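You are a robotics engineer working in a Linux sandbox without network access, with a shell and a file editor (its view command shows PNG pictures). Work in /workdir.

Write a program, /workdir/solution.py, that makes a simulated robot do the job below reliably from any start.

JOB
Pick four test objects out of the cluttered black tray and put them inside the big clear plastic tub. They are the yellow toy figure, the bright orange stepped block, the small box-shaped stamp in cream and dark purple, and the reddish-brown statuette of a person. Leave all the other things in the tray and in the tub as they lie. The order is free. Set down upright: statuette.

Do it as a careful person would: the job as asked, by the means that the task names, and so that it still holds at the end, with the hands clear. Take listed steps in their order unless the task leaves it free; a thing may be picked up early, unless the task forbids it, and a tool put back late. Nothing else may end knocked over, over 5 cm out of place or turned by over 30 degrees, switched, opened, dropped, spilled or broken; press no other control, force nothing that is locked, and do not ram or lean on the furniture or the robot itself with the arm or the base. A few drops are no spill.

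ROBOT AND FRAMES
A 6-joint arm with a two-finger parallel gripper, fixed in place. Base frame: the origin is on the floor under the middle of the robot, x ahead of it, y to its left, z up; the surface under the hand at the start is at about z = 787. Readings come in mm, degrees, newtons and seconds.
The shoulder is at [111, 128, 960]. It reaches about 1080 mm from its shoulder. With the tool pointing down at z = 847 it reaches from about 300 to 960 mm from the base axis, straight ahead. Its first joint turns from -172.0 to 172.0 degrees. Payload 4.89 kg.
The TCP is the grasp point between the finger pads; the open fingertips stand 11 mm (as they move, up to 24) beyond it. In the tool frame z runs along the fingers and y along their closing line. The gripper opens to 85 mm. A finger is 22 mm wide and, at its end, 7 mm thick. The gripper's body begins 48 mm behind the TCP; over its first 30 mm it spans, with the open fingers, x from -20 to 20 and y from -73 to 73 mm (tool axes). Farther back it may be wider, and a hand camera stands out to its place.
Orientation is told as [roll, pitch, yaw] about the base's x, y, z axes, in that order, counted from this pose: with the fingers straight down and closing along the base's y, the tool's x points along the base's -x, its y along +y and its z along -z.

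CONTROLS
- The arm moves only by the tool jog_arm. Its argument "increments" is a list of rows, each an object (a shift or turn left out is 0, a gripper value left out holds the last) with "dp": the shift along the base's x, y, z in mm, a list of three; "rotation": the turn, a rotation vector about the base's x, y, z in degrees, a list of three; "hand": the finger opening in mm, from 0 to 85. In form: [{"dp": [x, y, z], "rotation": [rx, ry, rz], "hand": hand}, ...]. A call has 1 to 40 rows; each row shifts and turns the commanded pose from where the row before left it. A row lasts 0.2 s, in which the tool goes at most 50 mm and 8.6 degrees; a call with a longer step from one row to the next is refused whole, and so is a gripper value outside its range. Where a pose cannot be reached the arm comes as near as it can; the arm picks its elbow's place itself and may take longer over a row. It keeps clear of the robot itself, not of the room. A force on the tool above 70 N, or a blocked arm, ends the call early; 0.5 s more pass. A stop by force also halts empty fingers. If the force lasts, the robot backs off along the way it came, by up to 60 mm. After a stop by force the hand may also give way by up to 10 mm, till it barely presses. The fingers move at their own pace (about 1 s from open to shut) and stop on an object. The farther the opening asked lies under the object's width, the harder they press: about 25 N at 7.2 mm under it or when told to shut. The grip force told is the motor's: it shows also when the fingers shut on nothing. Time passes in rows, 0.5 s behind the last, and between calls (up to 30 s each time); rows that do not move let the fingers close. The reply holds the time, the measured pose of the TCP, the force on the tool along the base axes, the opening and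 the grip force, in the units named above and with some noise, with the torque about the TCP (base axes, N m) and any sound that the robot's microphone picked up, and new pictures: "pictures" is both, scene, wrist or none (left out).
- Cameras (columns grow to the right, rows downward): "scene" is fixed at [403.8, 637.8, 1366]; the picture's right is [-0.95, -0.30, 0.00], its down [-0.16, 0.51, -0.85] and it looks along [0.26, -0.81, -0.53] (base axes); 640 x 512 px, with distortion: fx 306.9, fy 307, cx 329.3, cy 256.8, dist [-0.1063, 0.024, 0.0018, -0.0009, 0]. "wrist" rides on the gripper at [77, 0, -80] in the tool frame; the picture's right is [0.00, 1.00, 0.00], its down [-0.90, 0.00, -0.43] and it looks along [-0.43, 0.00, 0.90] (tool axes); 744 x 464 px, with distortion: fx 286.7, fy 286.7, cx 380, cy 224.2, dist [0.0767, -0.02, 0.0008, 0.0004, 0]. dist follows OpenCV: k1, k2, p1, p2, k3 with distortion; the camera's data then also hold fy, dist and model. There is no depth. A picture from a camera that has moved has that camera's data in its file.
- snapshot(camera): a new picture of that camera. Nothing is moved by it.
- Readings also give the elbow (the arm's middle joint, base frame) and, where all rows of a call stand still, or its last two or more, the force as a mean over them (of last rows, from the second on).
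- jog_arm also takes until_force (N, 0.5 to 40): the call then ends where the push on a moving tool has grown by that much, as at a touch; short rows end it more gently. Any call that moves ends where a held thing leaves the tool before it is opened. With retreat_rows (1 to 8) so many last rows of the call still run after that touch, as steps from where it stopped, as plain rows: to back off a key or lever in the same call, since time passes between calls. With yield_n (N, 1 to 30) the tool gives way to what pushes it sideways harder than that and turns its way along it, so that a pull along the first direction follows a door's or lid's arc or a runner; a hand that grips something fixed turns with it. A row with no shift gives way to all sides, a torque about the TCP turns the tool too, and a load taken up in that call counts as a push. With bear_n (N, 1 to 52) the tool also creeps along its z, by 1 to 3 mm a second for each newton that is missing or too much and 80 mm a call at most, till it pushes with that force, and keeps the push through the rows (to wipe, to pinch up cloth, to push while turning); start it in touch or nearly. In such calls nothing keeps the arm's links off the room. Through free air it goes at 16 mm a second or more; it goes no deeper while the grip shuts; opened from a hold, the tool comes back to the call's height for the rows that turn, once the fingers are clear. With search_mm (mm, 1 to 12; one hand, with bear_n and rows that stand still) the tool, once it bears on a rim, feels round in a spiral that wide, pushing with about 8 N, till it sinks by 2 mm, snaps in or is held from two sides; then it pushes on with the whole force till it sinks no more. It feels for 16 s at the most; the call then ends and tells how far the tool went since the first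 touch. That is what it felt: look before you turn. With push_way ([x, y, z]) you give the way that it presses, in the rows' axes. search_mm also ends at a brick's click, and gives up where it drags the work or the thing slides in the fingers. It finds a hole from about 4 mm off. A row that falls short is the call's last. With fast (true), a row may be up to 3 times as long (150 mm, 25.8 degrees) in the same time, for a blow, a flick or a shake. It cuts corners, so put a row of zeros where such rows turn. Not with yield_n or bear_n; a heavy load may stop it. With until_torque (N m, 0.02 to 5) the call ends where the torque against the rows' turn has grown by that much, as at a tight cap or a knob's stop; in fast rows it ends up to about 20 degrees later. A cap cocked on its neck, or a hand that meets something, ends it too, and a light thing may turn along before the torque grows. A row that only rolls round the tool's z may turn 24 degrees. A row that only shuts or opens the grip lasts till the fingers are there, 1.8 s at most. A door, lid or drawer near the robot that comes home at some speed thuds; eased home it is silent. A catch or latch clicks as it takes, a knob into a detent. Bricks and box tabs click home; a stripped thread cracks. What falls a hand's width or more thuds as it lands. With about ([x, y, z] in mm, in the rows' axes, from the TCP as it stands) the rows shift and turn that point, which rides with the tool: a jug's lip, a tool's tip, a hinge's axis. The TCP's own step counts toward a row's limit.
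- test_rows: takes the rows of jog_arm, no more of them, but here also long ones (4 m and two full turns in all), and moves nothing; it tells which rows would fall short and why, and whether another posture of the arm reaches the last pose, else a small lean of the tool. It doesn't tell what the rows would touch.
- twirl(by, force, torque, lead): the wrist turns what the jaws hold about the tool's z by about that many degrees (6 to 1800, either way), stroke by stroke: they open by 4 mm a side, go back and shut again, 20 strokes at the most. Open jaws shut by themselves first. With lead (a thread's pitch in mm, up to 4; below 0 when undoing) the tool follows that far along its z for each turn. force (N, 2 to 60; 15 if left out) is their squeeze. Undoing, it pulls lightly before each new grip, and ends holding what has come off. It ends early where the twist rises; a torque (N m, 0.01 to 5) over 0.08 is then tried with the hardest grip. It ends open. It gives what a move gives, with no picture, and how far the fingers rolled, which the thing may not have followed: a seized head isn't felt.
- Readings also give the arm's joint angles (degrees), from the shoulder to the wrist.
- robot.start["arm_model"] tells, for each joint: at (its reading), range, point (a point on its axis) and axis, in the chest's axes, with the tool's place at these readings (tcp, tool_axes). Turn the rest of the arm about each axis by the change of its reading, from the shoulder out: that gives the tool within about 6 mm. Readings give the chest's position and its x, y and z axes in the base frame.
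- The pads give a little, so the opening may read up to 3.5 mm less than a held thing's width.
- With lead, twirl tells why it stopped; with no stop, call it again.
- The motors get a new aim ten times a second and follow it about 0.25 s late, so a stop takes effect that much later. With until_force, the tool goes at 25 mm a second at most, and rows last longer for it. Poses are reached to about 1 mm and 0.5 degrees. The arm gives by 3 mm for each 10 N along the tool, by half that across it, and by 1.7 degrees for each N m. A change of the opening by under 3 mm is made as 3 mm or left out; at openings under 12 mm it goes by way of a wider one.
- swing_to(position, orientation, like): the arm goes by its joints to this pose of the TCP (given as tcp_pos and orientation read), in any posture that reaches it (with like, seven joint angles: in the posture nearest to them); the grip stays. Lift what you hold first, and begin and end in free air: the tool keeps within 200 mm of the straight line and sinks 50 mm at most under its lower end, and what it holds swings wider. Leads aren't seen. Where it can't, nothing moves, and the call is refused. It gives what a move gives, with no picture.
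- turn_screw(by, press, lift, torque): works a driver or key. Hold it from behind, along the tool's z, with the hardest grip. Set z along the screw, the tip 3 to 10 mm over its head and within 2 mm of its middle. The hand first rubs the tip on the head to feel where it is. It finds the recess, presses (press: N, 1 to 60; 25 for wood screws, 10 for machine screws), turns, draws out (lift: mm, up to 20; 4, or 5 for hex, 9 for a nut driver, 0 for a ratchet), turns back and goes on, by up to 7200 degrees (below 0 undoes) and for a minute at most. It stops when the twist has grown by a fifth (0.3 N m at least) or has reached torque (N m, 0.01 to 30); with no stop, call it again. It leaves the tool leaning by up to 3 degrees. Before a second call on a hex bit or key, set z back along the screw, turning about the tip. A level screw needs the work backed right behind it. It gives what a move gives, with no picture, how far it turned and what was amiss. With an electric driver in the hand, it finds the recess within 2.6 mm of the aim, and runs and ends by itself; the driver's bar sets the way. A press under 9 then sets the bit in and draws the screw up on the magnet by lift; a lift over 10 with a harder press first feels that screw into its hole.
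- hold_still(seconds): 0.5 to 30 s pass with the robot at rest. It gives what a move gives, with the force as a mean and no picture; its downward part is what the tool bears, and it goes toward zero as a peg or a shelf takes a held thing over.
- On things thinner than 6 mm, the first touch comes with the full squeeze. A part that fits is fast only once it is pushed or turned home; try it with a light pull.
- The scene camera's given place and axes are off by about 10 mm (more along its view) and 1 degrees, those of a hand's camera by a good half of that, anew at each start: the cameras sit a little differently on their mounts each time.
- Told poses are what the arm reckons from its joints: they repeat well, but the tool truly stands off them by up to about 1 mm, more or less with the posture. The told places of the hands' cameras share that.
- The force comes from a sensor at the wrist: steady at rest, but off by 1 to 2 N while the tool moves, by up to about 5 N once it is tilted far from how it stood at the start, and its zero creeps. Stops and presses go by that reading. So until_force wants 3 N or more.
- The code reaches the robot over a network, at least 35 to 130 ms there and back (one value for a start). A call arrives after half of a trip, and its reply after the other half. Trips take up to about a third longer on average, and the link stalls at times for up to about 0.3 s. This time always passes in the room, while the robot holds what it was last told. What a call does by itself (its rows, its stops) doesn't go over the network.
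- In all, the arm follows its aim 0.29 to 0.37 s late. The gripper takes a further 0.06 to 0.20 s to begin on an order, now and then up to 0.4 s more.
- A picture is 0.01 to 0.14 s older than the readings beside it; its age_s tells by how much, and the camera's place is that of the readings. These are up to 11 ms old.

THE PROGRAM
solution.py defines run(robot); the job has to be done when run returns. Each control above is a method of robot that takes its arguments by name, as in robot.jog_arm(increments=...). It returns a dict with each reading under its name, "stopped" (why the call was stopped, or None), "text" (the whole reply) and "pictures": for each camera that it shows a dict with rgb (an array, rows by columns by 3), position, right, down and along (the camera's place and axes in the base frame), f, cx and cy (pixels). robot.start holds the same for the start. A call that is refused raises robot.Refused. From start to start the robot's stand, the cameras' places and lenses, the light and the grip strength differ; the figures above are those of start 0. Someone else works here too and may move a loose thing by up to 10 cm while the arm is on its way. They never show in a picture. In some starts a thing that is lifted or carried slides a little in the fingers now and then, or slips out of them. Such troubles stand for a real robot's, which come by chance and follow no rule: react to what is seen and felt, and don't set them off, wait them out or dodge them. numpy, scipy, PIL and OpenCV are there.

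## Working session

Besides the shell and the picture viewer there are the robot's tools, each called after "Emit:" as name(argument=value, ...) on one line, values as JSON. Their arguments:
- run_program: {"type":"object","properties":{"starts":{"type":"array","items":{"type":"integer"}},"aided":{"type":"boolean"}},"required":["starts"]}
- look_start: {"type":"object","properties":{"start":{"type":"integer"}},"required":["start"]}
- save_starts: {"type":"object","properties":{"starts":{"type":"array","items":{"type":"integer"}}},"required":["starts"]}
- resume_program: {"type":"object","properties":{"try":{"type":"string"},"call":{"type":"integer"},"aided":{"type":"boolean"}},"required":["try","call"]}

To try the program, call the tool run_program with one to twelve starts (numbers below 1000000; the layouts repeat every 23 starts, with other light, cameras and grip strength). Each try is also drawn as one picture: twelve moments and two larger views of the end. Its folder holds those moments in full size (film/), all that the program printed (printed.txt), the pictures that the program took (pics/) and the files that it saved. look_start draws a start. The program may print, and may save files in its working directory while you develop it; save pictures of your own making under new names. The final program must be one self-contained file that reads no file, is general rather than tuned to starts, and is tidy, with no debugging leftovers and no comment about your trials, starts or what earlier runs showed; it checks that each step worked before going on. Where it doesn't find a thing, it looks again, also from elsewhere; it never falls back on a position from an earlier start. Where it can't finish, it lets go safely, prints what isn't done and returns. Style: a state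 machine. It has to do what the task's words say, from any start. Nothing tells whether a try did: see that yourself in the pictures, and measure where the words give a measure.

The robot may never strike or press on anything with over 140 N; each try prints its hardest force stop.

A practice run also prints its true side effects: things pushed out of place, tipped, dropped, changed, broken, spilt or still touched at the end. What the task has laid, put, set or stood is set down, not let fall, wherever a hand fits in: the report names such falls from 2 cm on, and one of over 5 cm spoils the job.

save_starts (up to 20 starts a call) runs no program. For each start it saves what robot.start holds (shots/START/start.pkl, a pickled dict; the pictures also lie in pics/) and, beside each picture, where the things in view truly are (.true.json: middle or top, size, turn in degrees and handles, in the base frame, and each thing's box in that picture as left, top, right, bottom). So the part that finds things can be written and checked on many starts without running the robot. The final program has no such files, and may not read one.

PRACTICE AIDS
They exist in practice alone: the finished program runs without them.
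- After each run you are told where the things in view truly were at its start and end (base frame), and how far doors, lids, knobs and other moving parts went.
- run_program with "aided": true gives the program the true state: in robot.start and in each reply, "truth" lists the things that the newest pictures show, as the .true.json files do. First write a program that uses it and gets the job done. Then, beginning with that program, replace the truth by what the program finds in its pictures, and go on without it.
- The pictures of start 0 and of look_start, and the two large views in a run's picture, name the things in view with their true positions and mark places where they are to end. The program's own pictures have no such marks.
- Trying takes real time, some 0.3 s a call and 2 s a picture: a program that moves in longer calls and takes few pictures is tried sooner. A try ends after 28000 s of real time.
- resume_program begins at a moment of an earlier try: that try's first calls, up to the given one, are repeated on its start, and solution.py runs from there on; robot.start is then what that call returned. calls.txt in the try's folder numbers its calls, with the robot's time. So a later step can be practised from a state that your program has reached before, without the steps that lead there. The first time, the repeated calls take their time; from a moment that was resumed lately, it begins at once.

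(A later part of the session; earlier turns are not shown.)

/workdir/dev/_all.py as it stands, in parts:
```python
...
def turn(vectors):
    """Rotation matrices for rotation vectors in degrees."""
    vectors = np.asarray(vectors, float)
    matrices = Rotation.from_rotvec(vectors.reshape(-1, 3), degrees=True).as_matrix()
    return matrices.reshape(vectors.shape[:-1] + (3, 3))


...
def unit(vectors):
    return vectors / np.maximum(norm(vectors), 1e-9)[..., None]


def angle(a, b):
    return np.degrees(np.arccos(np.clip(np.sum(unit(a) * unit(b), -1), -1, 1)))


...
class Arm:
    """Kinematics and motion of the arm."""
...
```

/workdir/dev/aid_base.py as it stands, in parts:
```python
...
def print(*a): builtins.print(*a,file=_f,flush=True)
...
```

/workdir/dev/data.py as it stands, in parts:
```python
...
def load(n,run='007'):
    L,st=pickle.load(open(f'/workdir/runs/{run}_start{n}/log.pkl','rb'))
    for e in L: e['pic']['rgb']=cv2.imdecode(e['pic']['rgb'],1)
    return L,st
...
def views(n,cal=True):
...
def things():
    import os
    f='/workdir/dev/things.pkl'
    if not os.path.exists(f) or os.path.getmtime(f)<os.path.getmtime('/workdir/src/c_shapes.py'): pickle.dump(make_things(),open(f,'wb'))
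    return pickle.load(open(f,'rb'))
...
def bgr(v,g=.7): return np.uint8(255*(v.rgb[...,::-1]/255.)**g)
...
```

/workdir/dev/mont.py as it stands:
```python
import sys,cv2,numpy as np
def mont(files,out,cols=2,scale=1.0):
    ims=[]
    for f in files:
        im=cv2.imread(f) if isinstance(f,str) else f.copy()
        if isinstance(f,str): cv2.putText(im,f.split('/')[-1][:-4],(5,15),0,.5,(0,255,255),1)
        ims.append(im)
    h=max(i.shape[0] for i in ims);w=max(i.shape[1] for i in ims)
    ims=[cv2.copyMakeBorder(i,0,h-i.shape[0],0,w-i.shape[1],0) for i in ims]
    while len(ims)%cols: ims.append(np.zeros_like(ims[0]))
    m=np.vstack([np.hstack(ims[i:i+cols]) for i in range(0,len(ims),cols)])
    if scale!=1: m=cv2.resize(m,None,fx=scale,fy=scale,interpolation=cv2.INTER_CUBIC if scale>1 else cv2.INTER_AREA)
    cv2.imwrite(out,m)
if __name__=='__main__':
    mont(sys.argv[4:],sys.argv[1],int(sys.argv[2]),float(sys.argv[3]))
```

```bash
cd /workdir; cat src/d_find.py src/e_world.py
```

```text
# ---------------------------------------------------------------- finding the things

def band(values, low, high, soft):
    """1 between low and high, 0 outside, with soft borders."""
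    return np.clip(np.minimum(values - low, high - values) / soft + 0.5, 0, 1)


def balanced(view):
    return blur(np.float32(view.rgb), 0.7) * view.camera.balance


def hsv(view):
    hue, saturation, value = cv2.split(cv2.cvtColor(view.layer(balanced), cv2.COLOR_RGB2HSV))
    return (hue + 120) % 360 - 120, saturation, value


def colour_match(view, colour):
    """How well each pixel matches the colour, from 0 to 1."""
    hue, sat, value = view.layer(hsv)
    red = hue - 18 * (sat - 0.6)        # sheen turns the hue of red things as it pales them
    if colour == 'orange':
        deep = np.maximum(sat - 0.8, 0)
        match = band(red, 2.3 - 35 * deep, 10.5 + 60 * deep, 2.5) * band(sat, 0.48, 2, 0.1)
    elif colour == 'brown':
        match = band(red, 10.8, 22, 2.5) * band(sat, 0.23, 0.84, 0.08)
    elif colour == 'yellow':
        match = band(hue, 43 - 40 * np.maximum(sat - 0.6, 0), 64, 5) * band(sat, 0.38, 2, 0.12)
    elif colour == 'purple':
        match = band(hue, -80, -25, 14) * band(sat, 0.07, 0.3, 0.04)
    elif colour == 'cream':
        match = band(hue, 14, 60, 14) * band(sat, 0.045, 0.2, 0.03) * band(value, 50, 999, 30)
    else:
        return 0.5 * band(sat, -1, 0.35, 0.1)
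    own = match * value
    return match * band(value, 16, 999, 10) * np.minimum(own / (0.6 * cv2.dilate(own, np.ones((3, 3))) + 1e-3), 1)


def evidence(view, thing, sigma):
    """For and against each of the thing's colours, in light and in shade, stacked in one tall picture."""
    key = (thing.name, sigma)
    if key not in view.layers:
        dark = band(view.layer(hsv)[2], -99, 36, 20)
        sheets = []
        for colour in thing.colours:
            lit = 2 * colour_match(view, colour) - 1
            shaded = np.maximum(lit, 0.9 * dark - 1)
            sheets += [np.pad(blur(sheet * view.layer(uncovered), sigma), ((1, 1), (0, 0))) for sheet in (lit, shaded)]
        view.layers[key] = np.float32(np.vstack(sheets))
    return view.layers[key]


def outlook(thing, view, poses, count):
    """Where the thing's points show in the view at each pose, and the solid angle that each fills."""
    points, normals = thing.points[:count], thing.normals[:count]
    relative = np.float32(inverse(view.eye) @ poses)
    seen = placed(relative, points)
    eyes = -np.einsum('nij,ni->nj', axes(relative), spot(relative))
    facing = np.maximum(eyes @ normals.T - np.sum(points * normals, 1), 0)
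    square = np.einsum('npi,npi->np', seen, seen)
    solid = facing / (square * np.sqrt(square)) * thing.visible[np.argmax(eyes @ SIGHTS.T, 1), :count]
    return *view.camera.pixels(seen), solid * (4 / count)


def agreement(thing, views, poses, count, sigma, centre):
    """How much of its own colours the thing's outline would hold at each pose; about 1 at best."""
    total = np.zeros(len(poses))
    for first in range(0, len(poses), 200):
        some = poses[first:first + 200]
        sheet = 2 * thing.labels[:count] + (some[:, 2, :3] @ thing.normals[:count].T < 0.4)
        for view in views:
            columns, rows, solid = outlook(thing, view, some, count)
            height = view.camera.shape[0]
            found = lookup(evidence(view, thing, sigma), columns, rows.clip(-1, height) + 1 + sheet * (height + 2))
            total[first:first + 200] += np.sum(found * solid, 1) * norm(spot(view.eye) - centre) ** 2
    return total / len(views)


def purity(thing, views, at):
    """The mean evidence over what shows of the thing at this pose, from -1 to 1."""
    centre, shown = spot(at), 0.05 * len(views)
    for view in views:
        columns, rows, solid = outlook(thing, view, at[None], 1200)
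        solid = solid * (np.array(thing.colours)[thing.labels[:1200]] != 'dark')
        shown += np.sum(lookup(view.layer(uncovered), columns, rows) * solid) * norm(spot(view.eye) - centre) ** 2
    return agreement(thing, views, at[None], 1200, 1, centre)[0] * len(views) / shown


def climb(score, seeds, reach, rounds, trials=24, shrink=0.8):
    """Random search from each seed; reach is the first spread of turns and shifts, in the base frame
    (six numbers) or as a matrix whose rows are the free ways. Gives poses and scores, best first."""
    random = np.random.default_rng(0)
    reach = np.diag(reach) if np.ndim(reach) == 1 else np.array(reach)
    poses, every = seeds.copy(), np.arange(len(seeds))
    for k in range(rounds):
        steps = random.standard_normal((trials // 2, len(reach))) @ reach * shrink ** k
        steps = np.vstack([np.zeros(6), steps, -steps])
        scores = score(nudged(poses[:, None], steps).reshape(-1, 4, 4)).reshape(len(poses), -1)
        order = np.argsort(-scores, 1)
        blend = nudged(poses, steps[order[:, :max(3, trials // 6)]].mean(1))
        poses = np.where((score(blend) > scores.max(1))[:, None, None], blend, nudged(poses, steps[order[:, 0]]))
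    scores = score(poses)
    order = every[np.argsort(-scores)]
    return poses[order], scores[order]


def nudged(poses, steps):
    return pose(turn(steps[..., :3]) @ axes(poses), spot(poses) + steps[..., 3:])


def distinct(poses, count, degrees):
    """The first poses that are turned by so much against each other."""
    kept, free = [], np.ones(len(poses), bool)
    while free.any() and len(kept) < count:
        kept.append(free.argmax())
        free &= np.einsum('nij,ij->n', axes(poses), axes(poses[kept[-1]])) < 1 + 2 * np.cos(np.radians(degrees))
    return poses[kept]


def fitness(thing, views, centre, count, sigma):
    """A score for poses of a thing that lies somewhere: it likes to rest flat and can't sink in the table."""
    def score(poses):
        lowest = np.min(poses[:, 2, :3] @ thing.points[:300].T, 1) + poses[:, 2, 3]
        tilt = angle(poses[:, None, 2, :3], thing.rests).min(1)
        return (agreement(thing, views, poses, count, sigma, centre)
                - 0.01 * np.maximum(TABLE - 2 - lowest, 0) - 0.001 * np.minimum(tilt, 20))
    return score


def refine(thing, views, seeds, reach=1.0):
    """The best pose near the seeds."""
    centre = spot(seeds[0])
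    poses, _ = climb(fitness(thing, views, centre, 700, 2), seeds, np.multiply([5, 5, 5, 3, 3, 3], reach), 9)
    poses, scores = climb(fitness(thing, views, centre, 2400, 1), poses[:1], [2, 2, 2, 1, 1, 1], 12, 30, 0.85)
    return poses[0], scores[0]


def fit(thing, views, centre):
    """The best pose of a thing that lies about there, in whatever way."""
    ups = np.vstack([thing.rests, sphere_points(90)])
    rotations = (yawed(np.arange(0, 360, 15))[:, None] @ turn(shortest_turn(ups, UP))).reshape(-1, 3, 3)
    seeds = pose(rotations, centre - rotations @ thing.middle)
    rough = fitness(thing, views, centre, 220, 3.5)
    seeds = distinct(seeds[np.argsort(-rough(seeds))], 50, 24)
    seeds, _ = climb(rough, seeds, [8, 8, 8, 7, 7, 8], 7, 18)
    return refine(thing, views, distinct(seeds, 8, 15))


ROOM = np.float32(lattice(np.arange(250, 1200, 8), np.arange(-700, 700, 8), np.arange(TABLE + 12, TABLE + 130, 12)))


def votes(thing, views):
    """For each place over the table, how much the views agree that the thing's colours show there."""
    total, seen = 0, 0.5
    for view in views:
        match = sum(colour_match(view, colour) * (0.5 if colour == 'cream' else 1)
                    for colour in thing.colours if colour != 'dark')
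        sigma = 9 * view.camera.matrix[0, 0] / (view.eye[2, 3] - TABLE)
        free = view.layer(uncovered)
        both = view.sample(blur(np.dstack([np.float32(match) * free, free]), sigma), ROOM)
        total, seen = total + both[..., 0], seen + both[..., 1]
    return ndimage.gaussian_filter((total / (seen + 1)) ** 2, 1)


def peaks(volume, count):
    """The middles of the strongest heaps of votes."""
    volume, found = volume.copy(), []
    floor = max(0.003, 0.12 * volume.max())
    while len(found) < count and volume.max() > floor:
        top = np.unravel_index(volume.argmax(), volume.shape)
        near = norm(ROOM[..., :2] - ROOM[top][:2]) < 45
        weight = np.maximum(volume[near] - 0.5 * volume[top], 0)
        found.append(weight @ ROOM[near] / weight.sum())
        volume[near] = 0
    return found


# ---------------------------------------------------------------- the tub, the tray and what is in the way

def bright_lines(view):
    grey = np.log(blur(np.float32(view.rgb).min(2), 0.8) + 10)
    ridge = cv2.morphologyEx(grey, cv2.MORPH_TOPHAT, cv2.getStructuringElement(cv2.MORPH_ELLIPSE, (9, 9)))
    return blur(np.float32(band(ridge, 0.12, 9, 0.15) * (blur(view.layer(hsv)[1], 3) < 0.25)), 1)


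def dark_edges(view):
    grey = np.log(blur(np.float32(view.rgb).max(2), 1) + 6)
    edge = band(np.hypot(cv2.Sobel(grey, -1, 1, 0), cv2.Sobel(grey, -1, 0, 1)), 0.4, 99, 0.5)
    return edge * band(cv2.erode(grey, np.ones((7, 7))), -9, np.percentile(grey, 45), 0.2)


def steep(view):
    """The uncovered pixels that look well down."""
    rays = view.camera.rays(lattice(np.arange(4, view.camera.shape[0], 8), np.arange(4, view.camera.shape[1], 8))[..., ::-1])
    slant = angle(rays @ axes(view.eye).T, -UP).reshape(len(range(4, view.camera.shape[0], 8)), -1)
    return view.layer(uncovered) * cv2.resize(np.float32(band(slant, -99, 48, 10)), view.camera.shape[::-1])


def along(corners, z, weight, inset=0):
    """Marks every 4 mm along a line of corners, inset to its right: x, y, z and weight."""
    marks = []
    for a, b in zip(np.array(corners[:-1], float), np.array(corners[1:], float)):
        way = unit(b - a)
        marks += [(*(a + t * way + inset * way[::-1] * (1, -1)), z, weight) for t in np.arange(20, norm(b - a) - 20, 4)]
    return marks


CELL = 2.0
MAP = np.float32(lattice(np.arange(200, 1300, CELL), np.arange(-800, 800, CELL)))


def at_level(flat, z):
    return np.concatenate([flat, np.broadcast_to(np.float32(z), flat.shape[:-1])[..., None]], -1)


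class Bin:
    """The tub or the tray: the outlines of its floor and rim, and the marks by which it is found."""

    def __init__(self, name, foot, rim, lip, floor, top, marks, layer):
        self.name, self.foot, self.rim, self.lip, self.floor, self.top = name, foot, rim, lip, floor, top
        self.marks, self.layer = np.array(marks), layer
        self.pose, self.strength = None, 0

    def score(self, views, poses):
        points, total, seen = placed(poses, self.marks[:, :3]), 0, 0
        for view in views:
            free = view.sample(view.layer(steep), points)
            total = total + (view.sample(view.layer(self.layer), points) * free) @ self.marks[:, 3]
            seen = seen + free.sum(1)
        return total / (seen + 0.2 * len(self.marks) * len(views))

    def search(self, views):
        """Finds it anywhere on the table; tells whether it did."""
        coarse, size, levels, guesses = MAP[::3, ::3], 3 * CELL, {}, []
        for z in set(self.marks[:, 2]):
            points = at_level(MAP, TABLE + z)
            free = [view.sample(view.layer(steep), points) for view in views]
            total = sum(view.sample(view.layer(self.layer), points) * f for view, f in zip(views, free))
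            levels[z] = np.pad(blur(total / (sum(free) + 1), 2)[::3, ::3], 64)
        for yaw in np.arange(0, 360, 2):
            cells, fits = np.rint(self.marks[:, :3] @ yawed(yaw).T / size).astype(int) + 64, 0
            for z, level in levels.items():
                pattern, own = np.zeros((129, 129), np.float32), self.marks[:, 2] == z
                np.add.at(pattern, (cells[own, 0], cells[own, 1]), self.marks[own, 3])
                fits = fits + cv2.matchTemplate(level, pattern, cv2.TM_CCORR)
            guesses.append((fits.max(), pose(yawed(yaw), [*coarse[np.unravel_index(fits.argmax(), fits.shape)], TABLE])))
        seeds = distinct(np.array([at for _, at in sorted(guesses, key=lambda guess: -guess[0])]), 5, 3)
        self.pose, self.strength = self.settle(views, seeds)
        return self.strength > 0.12

    def settle(self, views, seeds):
        poses, scores = climb(lambda poses: self.score(views, poses), seeds, np.diag([0, 0, 0.7, 4, 4, 0])[2:5], 14)
        return poses[0], scores[0]

    def inside(self, points):
        """How far inside the floor's outline the points lie."""
        return -polygon_distance(placed(self.pose, np.pad(self.foot, ((0, 0), (0, 1))))[:, :2], points[..., :2])

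    def stand(self):
        """Works out its floor and walls on the map."""
        self.depth = self.inside(MAP)
        beyond = polygon_distance(placed(self.pose, np.pad(self.rim, ((0, 0), (0, 1))))[:, :2], MAP)
        slope = np.clip(self.depth / np.minimum(self.depth + np.minimum(beyond, 0), -1e-3), 0, 1) * (self.depth < 0)
        self.heights = np.where(beyond < self.lip, TABLE + self.floor + slope * (self.top - self.floor), 0)


def make_bins():
    foot = [(270, -192), (-277, -160), (-280, 181), (268, 165)]
    shoulder = [(260, -214), (-289, -182), (-296, 203), (60, 193.5)]
    rim = [(260, -222), (-291, -189), (-300, 212), (60, 201)]
    tub = Bin('clear tub', foot, [(280, -215), (-285, -182), (-292, 204), (280, 186)], 17, 3, 137,
              along(foot + foot[:1], 4, 1) + along(shoulder, 89, 1) + along(rim, 134, 1), bright_lines)
    edge = [(250, -216), (0, -208.5), (-251.5, -198), (-249, 207), (0, 214), (252, 214), (250, -216)]
    tray = Bin('black tray', [(222, -186), (-222, -168), (-220, 176), (222, 188)],
               [(238, -204), (-240, -187), (-238, 196), (240, 203)], 14, 16, 76,
               along(edge, 75, 1.5) + along(edge, 75, -0.75, 8) + along(edge, 75, -0.75, -8)
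               + along([(-222, -180), (-219, 170)], 18, 1), dark_edges)
    return tub, tray


def clear_of(view, things):
    """The pixels that show neither the gripper nor one of these things."""
    free = view.layer(uncovered).copy()
    for thing in things:
        points = placed(thing.pose, thing.points[:800])
        radii = 1.5 + 4.2 * view.camera.matrix[0, 0] / norm(points - spot(view.eye))
        for column, row, radius in zip(*view.pixels(points), radii):
            cv2.circle(free, (round(column), round(row)), round(radius), 0, -1)
    return free


def relief(views, things, flat):
    """Heights over the cells at which three views show the same pattern or colour; 0 where they don't."""
    def mean(image):
        return cv2.blur(image, (5, 5))

    levels = np.arange(TABLE, TABLE + 130, 3)
    images = [np.dstack([np.sqrt(blur(view.layer(balanced), 0.7) + 8), clear_of(view, things)]) for view in views]
    pattern, colour = np.zeros((2,) + flat.shape[:2] + levels.shape, np.float32)
    trios = list(itertools.combinations(range(len(views)), 3))
    for k, z in enumerate(levels):
        samples = [view.sample(image, at_level(flat, z)) for view, image in zip(views, images)]
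        tones, means = [np.ascontiguousarray(sample[..., :3]) for sample in samples], [mean(sample) for sample in samples]
        tints = [unit(tone) for tone in tones]

        def together(i, j):
            return (mean(np.einsum('xyc,xyc->xy', tones[i], tones[j]))
                    - np.einsum('xyc,xyc->xy', means[i][..., :3], means[j][..., :3]))

        gains = [(means[i][..., 3] > 0.99) / np.sqrt(together(i, i) + 0.06) for i in range(len(views))]
        vivid = [(tint.sum(2) < 1.724) & (tone.sum(2) > 18) & (sample[..., 3] > 0.99)
                 for tint, tone, sample in zip(tints, tones, samples)]
        alike, same = {}, {}
        for i, j in itertools.combinations(range(len(views)), 2):
            apart = 2 - 2 * np.einsum('xyc,xyc->xy', tints[i], tints[j])
            alike[i, j] = together(i, j) * gains[i] * gains[j] - 6 * mean(apart)
            same[i, j] = vivid[i] & vivid[j] & (apart < 0.006)
        for i, j, h in trios:
            pattern[..., k] = np.maximum(pattern[..., k], np.min([alike[i, j], alike[i, h], alike[j, h]], 0))
            colour[..., k] += same[i, j] & same[i, h] & same[j, h]
    best, heights = pattern.max(2), levels[pattern.argmax(2)]
    rival = np.where(np.abs(levels - heights[..., None]) > 9, pattern, 0).max(2)
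    sharp = (best > 0.72) & (best > rival + 0.1)
    plain = (colour ** 2 @ levels) / np.maximum((colour ** 2).sum(2), 1) * (colour.sum(2) >= 3)
    heights = np.where(sharp, heights, plain)
    around = np.lib.stride_tricks.sliding_window_view(np.pad(heights, 2), (5, 5))
    return heights * ((np.abs(around - heights[..., None, None]) < 7).sum((2, 3)) >= 10)


def hull(views, things, flat, floor):
    """Heights up to which something may stand over the cells, from where the views see the bare floor.
    The floor has the commonest look at the given points; glare and thin lines pass for floor too."""
    levels = floor[0, 2] + np.arange(2, 125, 5)
    bare, seen = np.zeros((2,) + flat.shape[:2] + levels.shape, np.float32)
    for view in views:
        image, free = cv2.medianBlur(view.layer(balanced), 5), clear_of(view, things)
        colours = view.sample(image, floor)[view.sample(free, floor) > 0.99]
        colours = colours[np.ptp(colours, axis=1) < 0.18 * colours.max(1)]
        if len(colours) > 50:
            ratio = (image + 6) / (np.median(colours, 0) + 6)
            brightness = ratio.mean(2)
            like = (brightness > 0.8) & (np.ptp(ratio, axis=2) < (0.06 + 0.08 * band(brightness, 1.3, 99, 0.3)) * brightness)
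            like = cv2.morphologyEx(np.float32(like), cv2.MORPH_CLOSE, np.ones((3, 3)))
            both = np.dstack([like * free, free])
            for k, z in enumerate(levels):
                sample = view.sample(both, at_level(flat, z))
                bare[..., k] += sample[..., 0]
                seen[..., k] += sample[..., 1]
    heights = np.where(bare > np.clip(0.3 * seen, 0.5, 1.7), 0, levels + 3).max(2)
    open_floor = bare[..., 0] > np.maximum(0.65 * seen[..., 0], 1.7)
    return cv2.morphologyEx(np.float32(heights * ~open_floor), cv2.MORPH_OPEN, np.ones((3, 3)))


def cells(points):
    index = np.rint((points[..., :2] - MAP[0, 0]) / CELL).astype(int)
    return index[..., 0].clip(0, MAP.shape[0] - 1), index[..., 1].clip(0, MAP.shape[1] - 1)


def window(points, margin):
    """The part of the map round these points."""
    points = np.reshape(points, (-1, np.shape(points)[-1]))[:, :2]
    low, high = cells(points.min(0) - margin), cells(points.max(0) + margin)
    return slice(low[0], high[0] + 1), slice(low[1], high[1] + 1)


def disc(radius):
    return cv2.getStructuringElement(cv2.MORPH_ELLIPSE, (2 * round(radius / CELL) + 1,) * 2)


def tops(points):
    """The points as heights on the map."""
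    heights = np.zeros(MAP.shape[:2], np.float32)
    np.maximum.at(heights, cells(points), points[:, 2])
    return heights


class Space:
    """How far a point is, sideways, from anything that reaches up to its height; negative inside."""

    def __init__(self, heights, part):
        heights, self.corner = heights[part], np.r_[MAP[part][0, 0], TABLE - 4]
        levels = np.arange(TABLE - 4, max(heights.max(), TABLE) + 6, CELL)
        self.values = np.zeros(heights.shape + levels.shape, np.int8)
        for k, z in enumerate(levels):
            taken = np.uint8(heights > z - 2)
            outside, inside = (CELL * cv2.distanceTransform(mask, cv2.DIST_L2, 5).clip(0, 30) for mask in (1 - taken, taken))
            self.values[..., k] = np.where(taken, -np.minimum(inside - 1, heights - z + 3), outside - 1)

    def __call__(self, points):
        index = np.moveaxis(np.rint((points - self.corner) / CELL).astype(np.int32), -1, 0)
        return self.values.take(np.ravel_multi_index(index, self.values.shape, mode='clip'))


class World:
    """Heights of all that the hand has to keep off."""

    def __init__(self):
        self.tub, self.tray = make_bins()
        self.things = make_things()
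        self.clutter, self.contents, self.felt = np.zeros((3,) + MAP.shape[:2], np.float32)

    def placed_things(self, but=None):
        return [thing for thing in self.things if thing.pose is not None and thing is not but]

    def ground(self):
        return np.maximum(np.maximum(self.tub.heights, self.tray.heights), TABLE)

    def firm(self, but=None):
        """The walls, the known things and what the fingers have felt."""
        return np.max([self.ground(), self.felt]
                      + [tops(placed(thing.pose, thing.skin)) for thing in self.placed_things(but)], 0)

    def loose(self):
        """The other things, as far as the pictures tell."""
        return np.maximum(self.clutter, self.contents)

    def ceiling(self, but=None):
        """The height above which things may be carried."""
        heights = np.maximum(np.maximum(self.firm(but), self.loose()), TABLE + 15)
        return cv2.dilate(np.float32(heights), disc(14)) + 24

    def sense_clutter(self, views, middle):
        part = window(middle, 120)
        by_walls = cv2.dilate(np.uint8(((self.tub.heights > 0) & (self.tub.depth < 4))
                                       | ((self.tray.heights > 0) & (self.tray.depth < 0))), disc(4))
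        heights = relief(views, self.placed_things(), MAP[part]) * (1 - by_walls[part])
        self.clutter[part] = heights * (heights > self.ground()[part] + 6)

    def sense_contents(self, views):
        inside = self.tub.depth > 3
        part = window(MAP[inside], 0)
        floor = at_level(MAP[self.tub.depth > 30][::15], TABLE + self.tub.floor)
        self.contents[:] = self.clutter[inside] = 0
        self.contents[part] = hull(views, self.placed_things(), MAP[part], floor) * inside[part]
        self.contents = cv2.morphologyEx(self.contents, cv2.MORPH_CLOSE, disc(14))
```

```bash
cd /workdir; cat dev/data.py; cat dev/tb1.py; cat dev/survey.py; ls runs; ls runs/007_start15 | head -30; cat solution.py | head -80
```

```text
import sys,pickle;sys.path.insert(0,'/workdir/src')
import numpy as np,cv2
np.set_printoptions(precision=2,suppress=True,linewidth=170)
from mont import mont
STARTS=[0,1,3,4,7,9,13,15,17,19,21]
def load(n,run='007'):
    L,st=pickle.load(open(f'/workdir/runs/{run}_start{n}/log.pkl','rb'))
    for e in L: e['pic']['rgb']=cv2.imdecode(e['pic']['rgb'],1)
    return L,st
import glob,types
def module(*extra):
    src=''.join(open(f).read() for f in sorted(glob.glob('/workdir/src/[a-z]_*.py')))
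    open('/workdir/dev/_all.py','w').write(src)
    import importlib,_all;return importlib.reload(_all)
S=module();globals().update({k:v for k,v in vars(S).items() if not k.startswith('__')})
SHIFT={n:np.array([50,0,0] if n in(0,3,6,9,23) else [0,-50,0] if n in (1,4,7,10,12,24) else [0,0,0.]) for n in range(30)}
def views(n,cal=True):
    import os
    L,st=load(n);cam=Camera(L[0]['pic'],L[0]['at']);V=[]
    for e in L:
        v=View(cam,e['pic'],e['gap']);v.tag=e['tag'];v.at=e['at'];V.append(v)
    f=f'/workdir/dev/cal{n}.npy'
    if cal:
        if not os.path.exists(f): cam.calibrate(V[:19]);np.save(f,cam.error)
        cam.error=np.load(f)
    if hasattr(cam,'whiten'): cam.whiten(V[:7])
    return V,L[-1]['T'],st
def vec(T): return np.r_[turn_vector(axes(T)),spot(T)]
NAMES=['printed step block','toy figure','self-inking stamp','printed statuette']
def things():
    import os
    f='/workdir/dev/things.pkl'
    if not os.path.exists(f) or os.path.getmtime(f)<os.path.getmtime('/workdir/src/c_shapes.py'): pickle.dump(make_things(),open(f,'wb'))
    return pickle.load(open(f,'rb'))
def true_pose(T,k):
    t=T[NAMES[k]];R=yawed(t['yaw']+(90 if k!=2 else -90))
    if k==2:R=R@turn([0,2,0])
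    return pose(R,np.array(t['centre'])+[(2,0,2),(0,0,0),(2,-1,2),(2,0,2)][k])
def render(v,th,P):
    "label image by painter's algorithm"
    X=placed(P,th.skin);u,w=v.pixels(X);d=norm(X-spot(v.eye));o=np.argsort(-d)
    from scipy.spatial import cKDTree
    lab=th.labels[cKDTree(th.points).query(th.skin)[1]]
    im=np.zeros(v.rgb.shape[:2],np.uint8)
    for i in o: cv2.circle(im,(int(u[i]*8),int(w[i]*8)),int(8*287*.95/d[i]),int(lab[i])+1,-1,8,3)
    return im
def crop(v,im,c,r=70,s=2):
    u,w=[int(a[0]) for a in v.pixels(np.array(c,float)[None])];im=cv2.copyMakeBorder(im,r,r,r,r,0)
    u=np.clip(u,0,743);w=np.clip(w,0,463)
    return cv2.resize(im[w:w+2*r,u:u+2*r],None,fx=s,fy=s,interpolation=cv2.INTER_CUBIC if s>1 else cv2.INTER_AREA)
def bgr(v,g=.7): return np.uint8(255*(v.rgb[...,::-1]/255.)**g)
def drawn(v,th,P,im=None):
    im=bgr(v) if im is None else im.copy()
    m=render(v,th,P);cv2.drawContours(im,cv2.findContours(np.uint8(m>0),cv2.RETR_LIST,cv2.CHAIN_APPROX_NONE)[0],-1,(0,255,0),1);return im
def evim(v,th):
    e=evidence(v,th,1).reshape(-1,466,744)[:,1:-1];o=np.zeros((464,744,3))
    o[...,2]=e[0];o[...,1]=e[1] if len(e)==2 else e[2];o[...,0]=e[1]
    return np.uint8((o+1)*127)
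def hm(H,flat,lo=787,hi=920,s=4):
    im=cv2.applyColorMap(np.uint8(np.clip((H-lo)/(hi-lo),0,1)*235+20),cv2.COLORMAP_TURBO);im[H<1]=0
    im=cv2.resize(im,None,fx=s,fy=s,interpolation=0)
    for i,x in enumerate(flat[:,0,0]):
        if round(x)%50==0:
            cv2.putText(im,str(int(x)),(0,i*s+4),0,.4,(255,255,255),1)
            for j,y in enumerate(flat[0,:,1]):
                if round(y)%50==0: cv2.circle(im,(j*s,i*s),1,(255,255,255),-1);cv2.putText(im,str(int(y)),(j*s-10,10),0,.4,(255,255,255),1)
    return im
def region(x0,x1,y0,y1): return MAP[int((x0-200)/2):int((x1-200)/2),int((y0+800)/2):int((y1+800)/2)]
from data import *
import time,sys
for n in map(int,sys.argv[1:]):
    V,T,st=views(n)
    for b,o in list(zip(make_bins(),((890,-322,787),(850,141,787)))):
        t=time.time();ok=b.search(V[:7]);e=vec(b.pose)[2:]-[0,*(o+SHIFT[n])]
        P,s=b.settle(V[:13],b.pose[None])
        print(n,b.name,ok,e,round(b.strength,3),f'{time.time()-t:.1f}s',vec(P)[2:]-[0,*(o+SHIFT[n])],round(s,3),'off',b.score(V[:7],shifted(b.pose,[[-18,0,0],[84,0,0],[0,30,0]])))

import pickle
def run(robot):
    a=Arm(robot);p=robot.start['pictures']['wrist'];log=[];T={}
    mount=inverse(a.at)@pose(np.array([p['right'],p['down'],p['along']]).T,p['position'])
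    def rec(tag,ok=True):
        p=dict(a.picture());p['rgb']=cv2.imencode('.png',p['rgb'])[1]
        for t in a.reply.get('truth',[]):
            if 'centre' in t:T[t['name']]=t
        log.append(dict(tag=tag,ok=ok,at=a.at,gap=a.gap,pic=p,T=dict(T),q=a.reply['joint angles']))
    rec('start')
    def look(tag,eye,target,lowest=965):
        t=a.viewpoint(mount,eye,target,lowest)
        if t is None: print('none',tag);return
        ok=a.follow([t],picture=True)
        if not ok: print('short',tag,spot(t).round(),a.reply['tcp_pos'],a.reply['stopped'])
        rec(tag,ok)
    for x,y,z,pitch,yaw in ((600,-300,1130,0,0),(600,0,1150,20,0),(650,300,1100,-15,0),(740,330,1080,0,-70),(760,0,1080,15,0),(720,-380,1080,0,60)):
        ok=a.follow([pose(yawed(yaw)@turn([0,pitch,0])@DOWN,[x,y,z])],picture=True);rec('over',ok)
    c=np.array(T['storage tub']['centre'])*[1,1,0]
    for e,t in (((-260,-130,1090),(-130,-40,790)),((-260,130,1090),(-130,0,790)),((-20,200,1110),(-60,0,790)),((60,0,1110),(0,-30,790)),((-20,-210,1090),(-50,-40,790)),((-140,-90,1090),(-140,-60,790))):
        look('tub',c+e,c+t)
    for name in ('printed step block','self-inking stamp','toy figure','printed statuette'):
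        c=np.array(T[name]['centre'])
        for e in ((0,-140,220),(-140,0,220),(0,140,220),(60,0,225)):
            look(name,c+e,c)
    pickle.dump((log,{k:v for k,v in robot.start.items() if k!='pictures'}),open('log.pkl','wb'))
003_start2
004_start2
005_start0
005_start1
005_start10
005_start11
005_start12
005_start3
005_start4
005_start5
005_start6
005_start7
005_start8
005_start9
006_start2
007_start0
007_start1
007_start13
007_start15
007_start17
007_start19
007_start21
007_start3
007_start4
007_start6
007_start7
007_start9
008_start2
calls.txt
film
film.png
log.pkl
pics
printed.txt
solution.py
import numpy as np, pickle, builtins
_f=open('out.txt','w')
def print(*a): builtins.print(*a,file=_f,flush=True)
from scipy.spatial.transform import Rotation as Rot
R0=np.diag([-1.,1,-1])
def rot_of(o): return Rot.from_euler('xyz',o,degrees=True).as_matrix()@R0
def Rz(a): return Rot.from_euler('z',a,degrees=True).as_matrix()
def Ry(a): return Rot.from_euler('y',a,degrees=True).as_matrix()
def tip(g): return 24.3-57*(1-np.sqrt(1-((g/2-5.3)/57)**2))
class Arm:
    def __init__(s,robot):
        s.r=robot;s.last=robot.start;s.p=np.array(s.last['tcp_pos']);s.R=rot_of(s.last['orientation']);s.log=[];s.T={};s.note(s.last)
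    def note(s,r):
        s.last=r;s.log.append(r)
        for t in r.get('truth',[]):
            o=s.T.get(t['name'])
            if 'centre' not in t: continue
            if o and 'size' in t and t['name']!=getattr(s,'held',None) and np.linalg.norm(np.subtract(o['centre'],t['centre']))>3: print('  MOVED',r['clock'],t['name'],o['centre'],o['yaw'],o['tilt'],'->',t['centre'],t['yaw'],t['tilt'],'tcp',r['tcp_pos'])
            s.T[t['name']]=t
    def go(s,p,R=None,hand=None,pic='none',step=40,**k):
        p=np.array(p,float);R=s.R if R is None else R
        rv=Rot.from_matrix(R@s.R.T).as_rotvec(degrees=True);d=p-s.p
        n=int(max(1,np.ceil(np.linalg.norm(d)/step),np.ceil(np.linalg.norm(rv)/8)))
        row=dict(dp=list(d/n),rotation=list(rv/n))
        if hand is not None: row['hand']=hand
        rows=[row]*n+([dict(dp=[0,0,0])]*2 if pic!='none' else [])
        r=s.r.jog_arm(increments=rows,pictures=pic,**k);s.note(r)
        s.p,s.R=p,R
        if r['stopped'] or np.linalg.norm(r['tcp_pos']-p)>4:
            print('  stop',r['stopped'],p.round(),r['tcp_pos'],r['contact_force'])
            s.p=np.array(r['tcp_pos']);s.R=rot_of(r['orientation'])
        return r
    def hand(s,h):
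        r=s.r.jog_arm(increments=[dict(hand=h),{},{}][:1]+[dict(dp=[0,0,0])]*2);s.note(r);return r
    def show(s,tag,name):
        r=s.last;t=s.T[name]
        print(tag,r['clock'],r['tcp_pos'],'F',r.get('mean force',r['contact_force']),'gap',r['finger_gap'],r['grip_force'],'| obj rel',(np.array(t['centre'])-r['tcp_pos']).round(),t['centre'],t['yaw'],t['tilt'],r.get('sound',''))

CAMR=np.array([[0,1,0],[-0.9026,0,-0.4304],[-0.4304,0,0.9026]]).T;CAMP=np.array([77,0,-81.])
def lookat(T,az,el,d,up=0):
    al=Rz(az)@np.array([np.cos(np.radians(el)),0,-np.sin(np.radians(el))]);c=np.array(T)-d*al
    R=Rz(az)@Ry(el-up-64.5)@R0
    return c-R@CAMP,R
def yawpath(a,p,az,R):
    # pass through intermediate yaw so the turn never takes the short way across the stop
    if abs(az-a.az)>120: a.go([a.p[0],a.p[1],max(a.p[2],960)],Rz((az+a.az)/2)@R0)
    a.az=az

def run(robot):
    a=Arm(robot);name='printed statuette'
    a.go([740,100,1050],R0,85,'wrist')
    def pick(ztip):
        t=a.T[name];c=np.array(t['centre']);dy=(t['yaw']+90+180)%360-180
        R=Rz(dy)@Ry(-20)@R0;g=c+Rz(dy)@[8,0,0];g[2]=c[2]+ztip;g=g-R[:,2]*tip(54)
        a.go([g[0],g[1],980],R,70);a.go(g,R,step=15,until_force=10);a.hand(0);a.show('grip',name)
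        a.go([g[0],g[1],990],step=25,pic='wrist');return g
    g=pick(-14)
    a.go([470,-150,990],pic='wrist');a.go([470,-150,g[2]-16+75],pic='wrist');a.hand(85)
    a.go([470,-150,990],pic='wrist');a.show('dropped',name)
    g=pick(-14)
    a.go([860,-440,990],Rz(-25)@Ry(-20)@R0,pic='wrist');a.go([860,-440,g[2]+15]);a.go([860,-440,g[2]-15],step=4,until_force=4)
    a.hand(70);a.go([860,-440,990],pic='wrist');a.show('end',name)
```

View /workdir/start0/pics/000_scene.png

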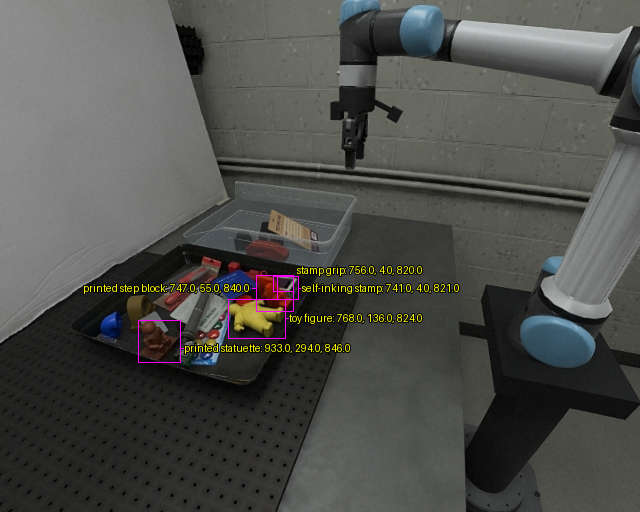

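```bash
cd /workdir/dev; cat mont.py; cat > t.py <<'E'
from data import *
V,T,st=views(15)
for k,t in T.items(): print(k,t['centre'],t.get('size'),t.get('yaw'),t.get('tilt'))
ims=[bgr(V[i]) for i in (1,2,3,5,10,14)]
cv2.imwrite('t.png',np.vstack([np.hstack(ims[i:i+2]) for i in (0,2,4)]))
E
python t.py
```

```text
import sys,cv2,numpy as np
def mont(files,out,cols=2,scale=1.0):
    ims=[]
    for f in files:
        im=cv2.imread(f) if isinstance(f,str) else f.copy()
        if isinstance(f,str): cv2.putText(im,f.split('/')[-1][:-4],(5,15),0,.5,(0,255,255),1)
        ims.append(im)
    h=max(i.shape[0] for i in ims);w=max(i.shape[1] for i in ims)
    ims=[cv2.copyMakeBorder(i,0,h-i.shape[0],0,w-i.shape[1],0) for i in ims]
    while len(ims)%cols: ims.append(np.zeros_like(ims[0]))
    m=np.vstack([np.hstack(ims[i:i+cols]) for i in range(0,len(ims),cols)])
    if scale!=1: m=cv2.resize(m,None,fx=scale,fy=scale,interpolation=cv2.INTER_CUBIC if scale>1 else cv2.INTER_AREA)
    cv2.imwrite(out,m)
if __name__=='__main__':
    mont(sys.argv[4:],sys.argv[1],int(sys.argv[2]),float(sys.argv[3]))
toy figure [718.0, 135.0, 824.0] [119.0, 143.0, 42.0] -93.0 0
printed step block [697.0, 55.0, 840.0] [33.0, 98.0, 75.0] -94.0 0
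self-inking stamp [691.0, 4.0, 821.0] [60.0, 36.0, 66.0] 89.0 92
printed statuette [883.0, 294.0, 846.0] [69.0, 57.0, 87.0] -90.0 0
teether pack [782.0, -285.0, 835.0] [163.0, 203.0, 29.0] -68.0 33
storage tub [880.0, -326.0, 854.0] [443.0, 597.0, 133.0] -90.0 0
project box lid [872.0, -291.0, 838.0] [135.0, 85.0, 8.0] -68.0 0
printed ramp [838.0, -182.0, 815.0] [44.0, 150.0, 50.0] -87.0 0
project box [871.0, -289.0, 814.0] [130.0, 85.0, 48.0] -68.0 0
stamp grip [706.0, 3.0, 820.0] None None None
round tape measure [768.0, 91.0, 815.0] [45.0, 45.0, 24.0] -90.0 0
pipe connector [817.0, -20.0, 828.0] [36.0, 136.0, 49.0] -90.0 0
wall hook pack [820.0, 49.0, 821.0] [92.0, 110.0, 36.0] -119.0 0
picking tray [850.0, 141.0, 831.0] [432.0, 507.0, 62.0] -90.0 0
dish brush [831.0, 202.0, 841.0] [262.0, 141.0, 38.0] -71.0 17
magnet pack [803.0, 204.0, 809.0] [203.0, 78.0, 12.0] -70.0 0
felt pad box [883.0, 174.0, 817.0] [100.0, 42.0, 28.0] -71.0 0
wedge block [935.0, 249.0, 824.0] [42.0, 47.0, 43.0] -110.0 0
empty blister [975.0, 333.0, 840.0] [13.0, 85.0, 78.0] -90.0 31
bearing housing [1002.0, 223.0, 840.0] [40.0, 86.0, 74.0] 25.0 0
pipe elbow [1038.0, 293.0, 833.0] [50.0, 41.0, 60.0] -142.0 0
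screwdriver pack [977.0, 63.0, 828.0] [211.0, 76.0, 49.0] -99.0 0
pin bracket [952.0, -216.0, 816.0] [60.0, 50.0, 52.0] -78.0 0
```

View /workdir/dev/t.png

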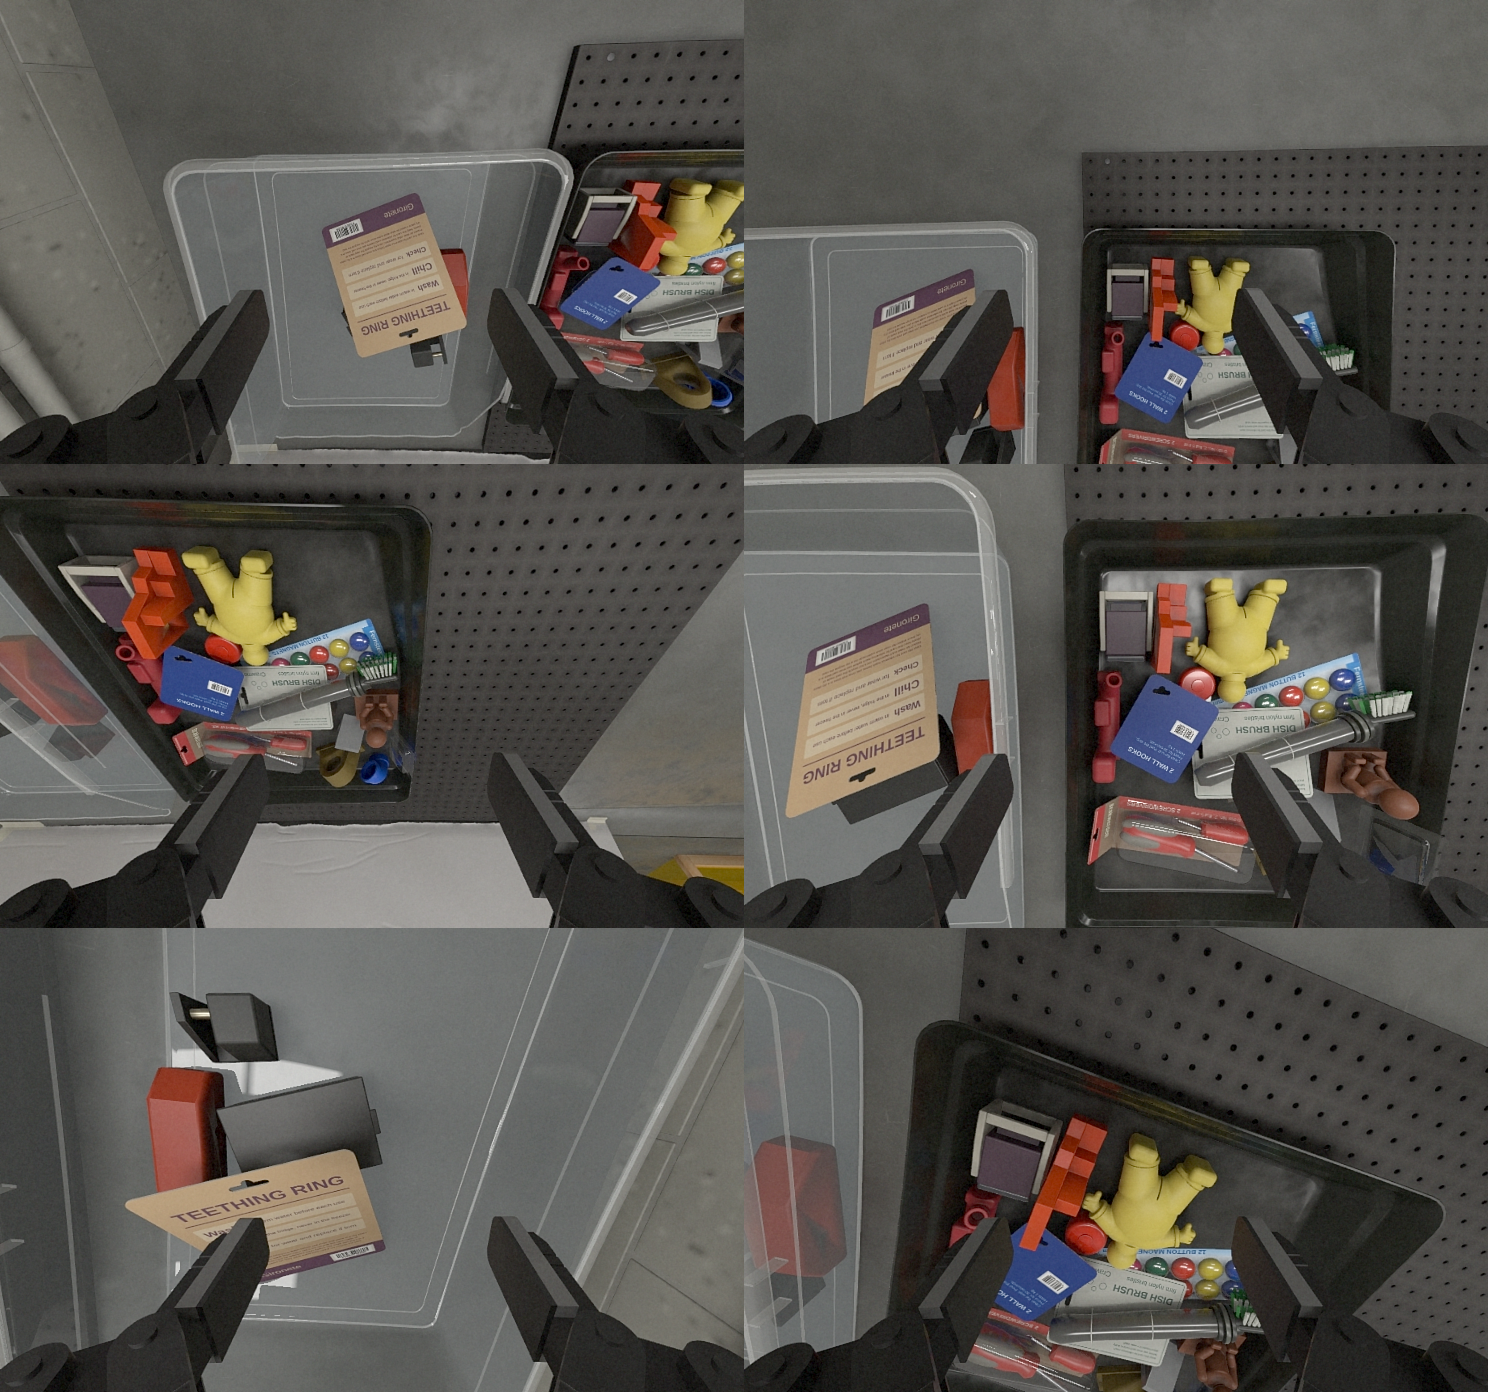

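```bash
cd /workdir/dev; cat > t.py <<'E'
from data import *
for th in things():
    P=th.skin-th.middle
    H=spatial.ConvexHull(P);ups=-H.equations[:,:3];h=-H.equations[:,3];V=P[H.vertices]
    kept=[]
    for i in np.argsort(h):
        u=ups[i]
        if any(angle(u,k)<20 for k in kept): continue
        e=unit(np.cross(u,[.3,.5,.8]));ring=turn(np.outer(np.arange(0,360,15),u))@e
        m=0
        for d in range(3,45,2):
            U=u*np.cos(np.radians(d))+ring*np.sin(np.radians(d))
            hh=-(U@V.T).min(1)
            if d>3 and (hh<prev-0.02).any(): break
            if (hh<h[i]-.05).any(): break
            prev=hh;m=d
        if m>=5: kept.append(u);print(th.name,u.round(2),h[i].round(1),m)
    print(th.middle)
L,st=load(15)
class R: start=dict(st,pictures={})
a=Arm(R);print(a.base,a.side,a.links,a.wrist,a.length)
E
python t.py
```

```text
orange stepped block [-0.  1.  0.] 12.5 43
orange stepped block [ 0. -1. -0.] 20.6 25
orange stepped block [-0.46 -0.89  0.  ] 21.2 15
orange stepped block [0. 0. 1.] 28.7 25
orange stepped block [ 0.75  0.   -0.66] 31.2 23
[ 4.21 -4.04 -8.81]
yellow toy figure [0.08 0.   1.  ] 20.5 43
yellow toy figure [ 0.08 -0.   -1.  ] 20.8 43
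yellow toy figure [ 0.26 -0.97  0.  ] 54.1 9
yellow toy figure [0.26 0.97 0.  ] 54.2 9
yellow toy figure [ 1. -0. -0.] 62.2 13
[-7.83  0.04 -0.19]
cream and purple stamp [-0.03  0.   -1.  ] 17.2 43
cream and purple stamp [-0.03 -0.    1.  ] 17.6 43
cream and purple stamp [-0.  1.  0.] 29.9 29
cream and purple stamp [ 0. -1. -0.] 30.1 29
cream and purple stamp [-1. -0.  0.] 35.3 21
cream and purple stamp [1. 0. 0.] 40.7 25
[ 7.7  -0.12  0.16]
reddish-brown statuette [0. 0. 1.] 25.0 43
reddish-brown statuette [-0.99 -0.   -0.13] 25.3 43
reddish-brown statuette [ 0.99  0.   -0.1 ] 28.5 11
reddish-brown statuette [ 0.    0.97 -0.25] 30.4 37
reddish-brown statuette [-0.   -0.97 -0.25] 30.4 33
reddish-brown statuette [ 0.61  0.63 -0.47] 34.2 5
reddish-brown statuette [ 0.53 -0.71 -0.47] 34.4 7
reddish-brown statuette [-0.66 -0.66 -0.37] 35.3 5
[  1.4   -0.03 -18.52]
[ 60.1   0.  959.9] 133.99224999999998 [np.float64(424.97289162856936), np.float64(391.9831021350177)] 99.99358000000002 241.98776
```

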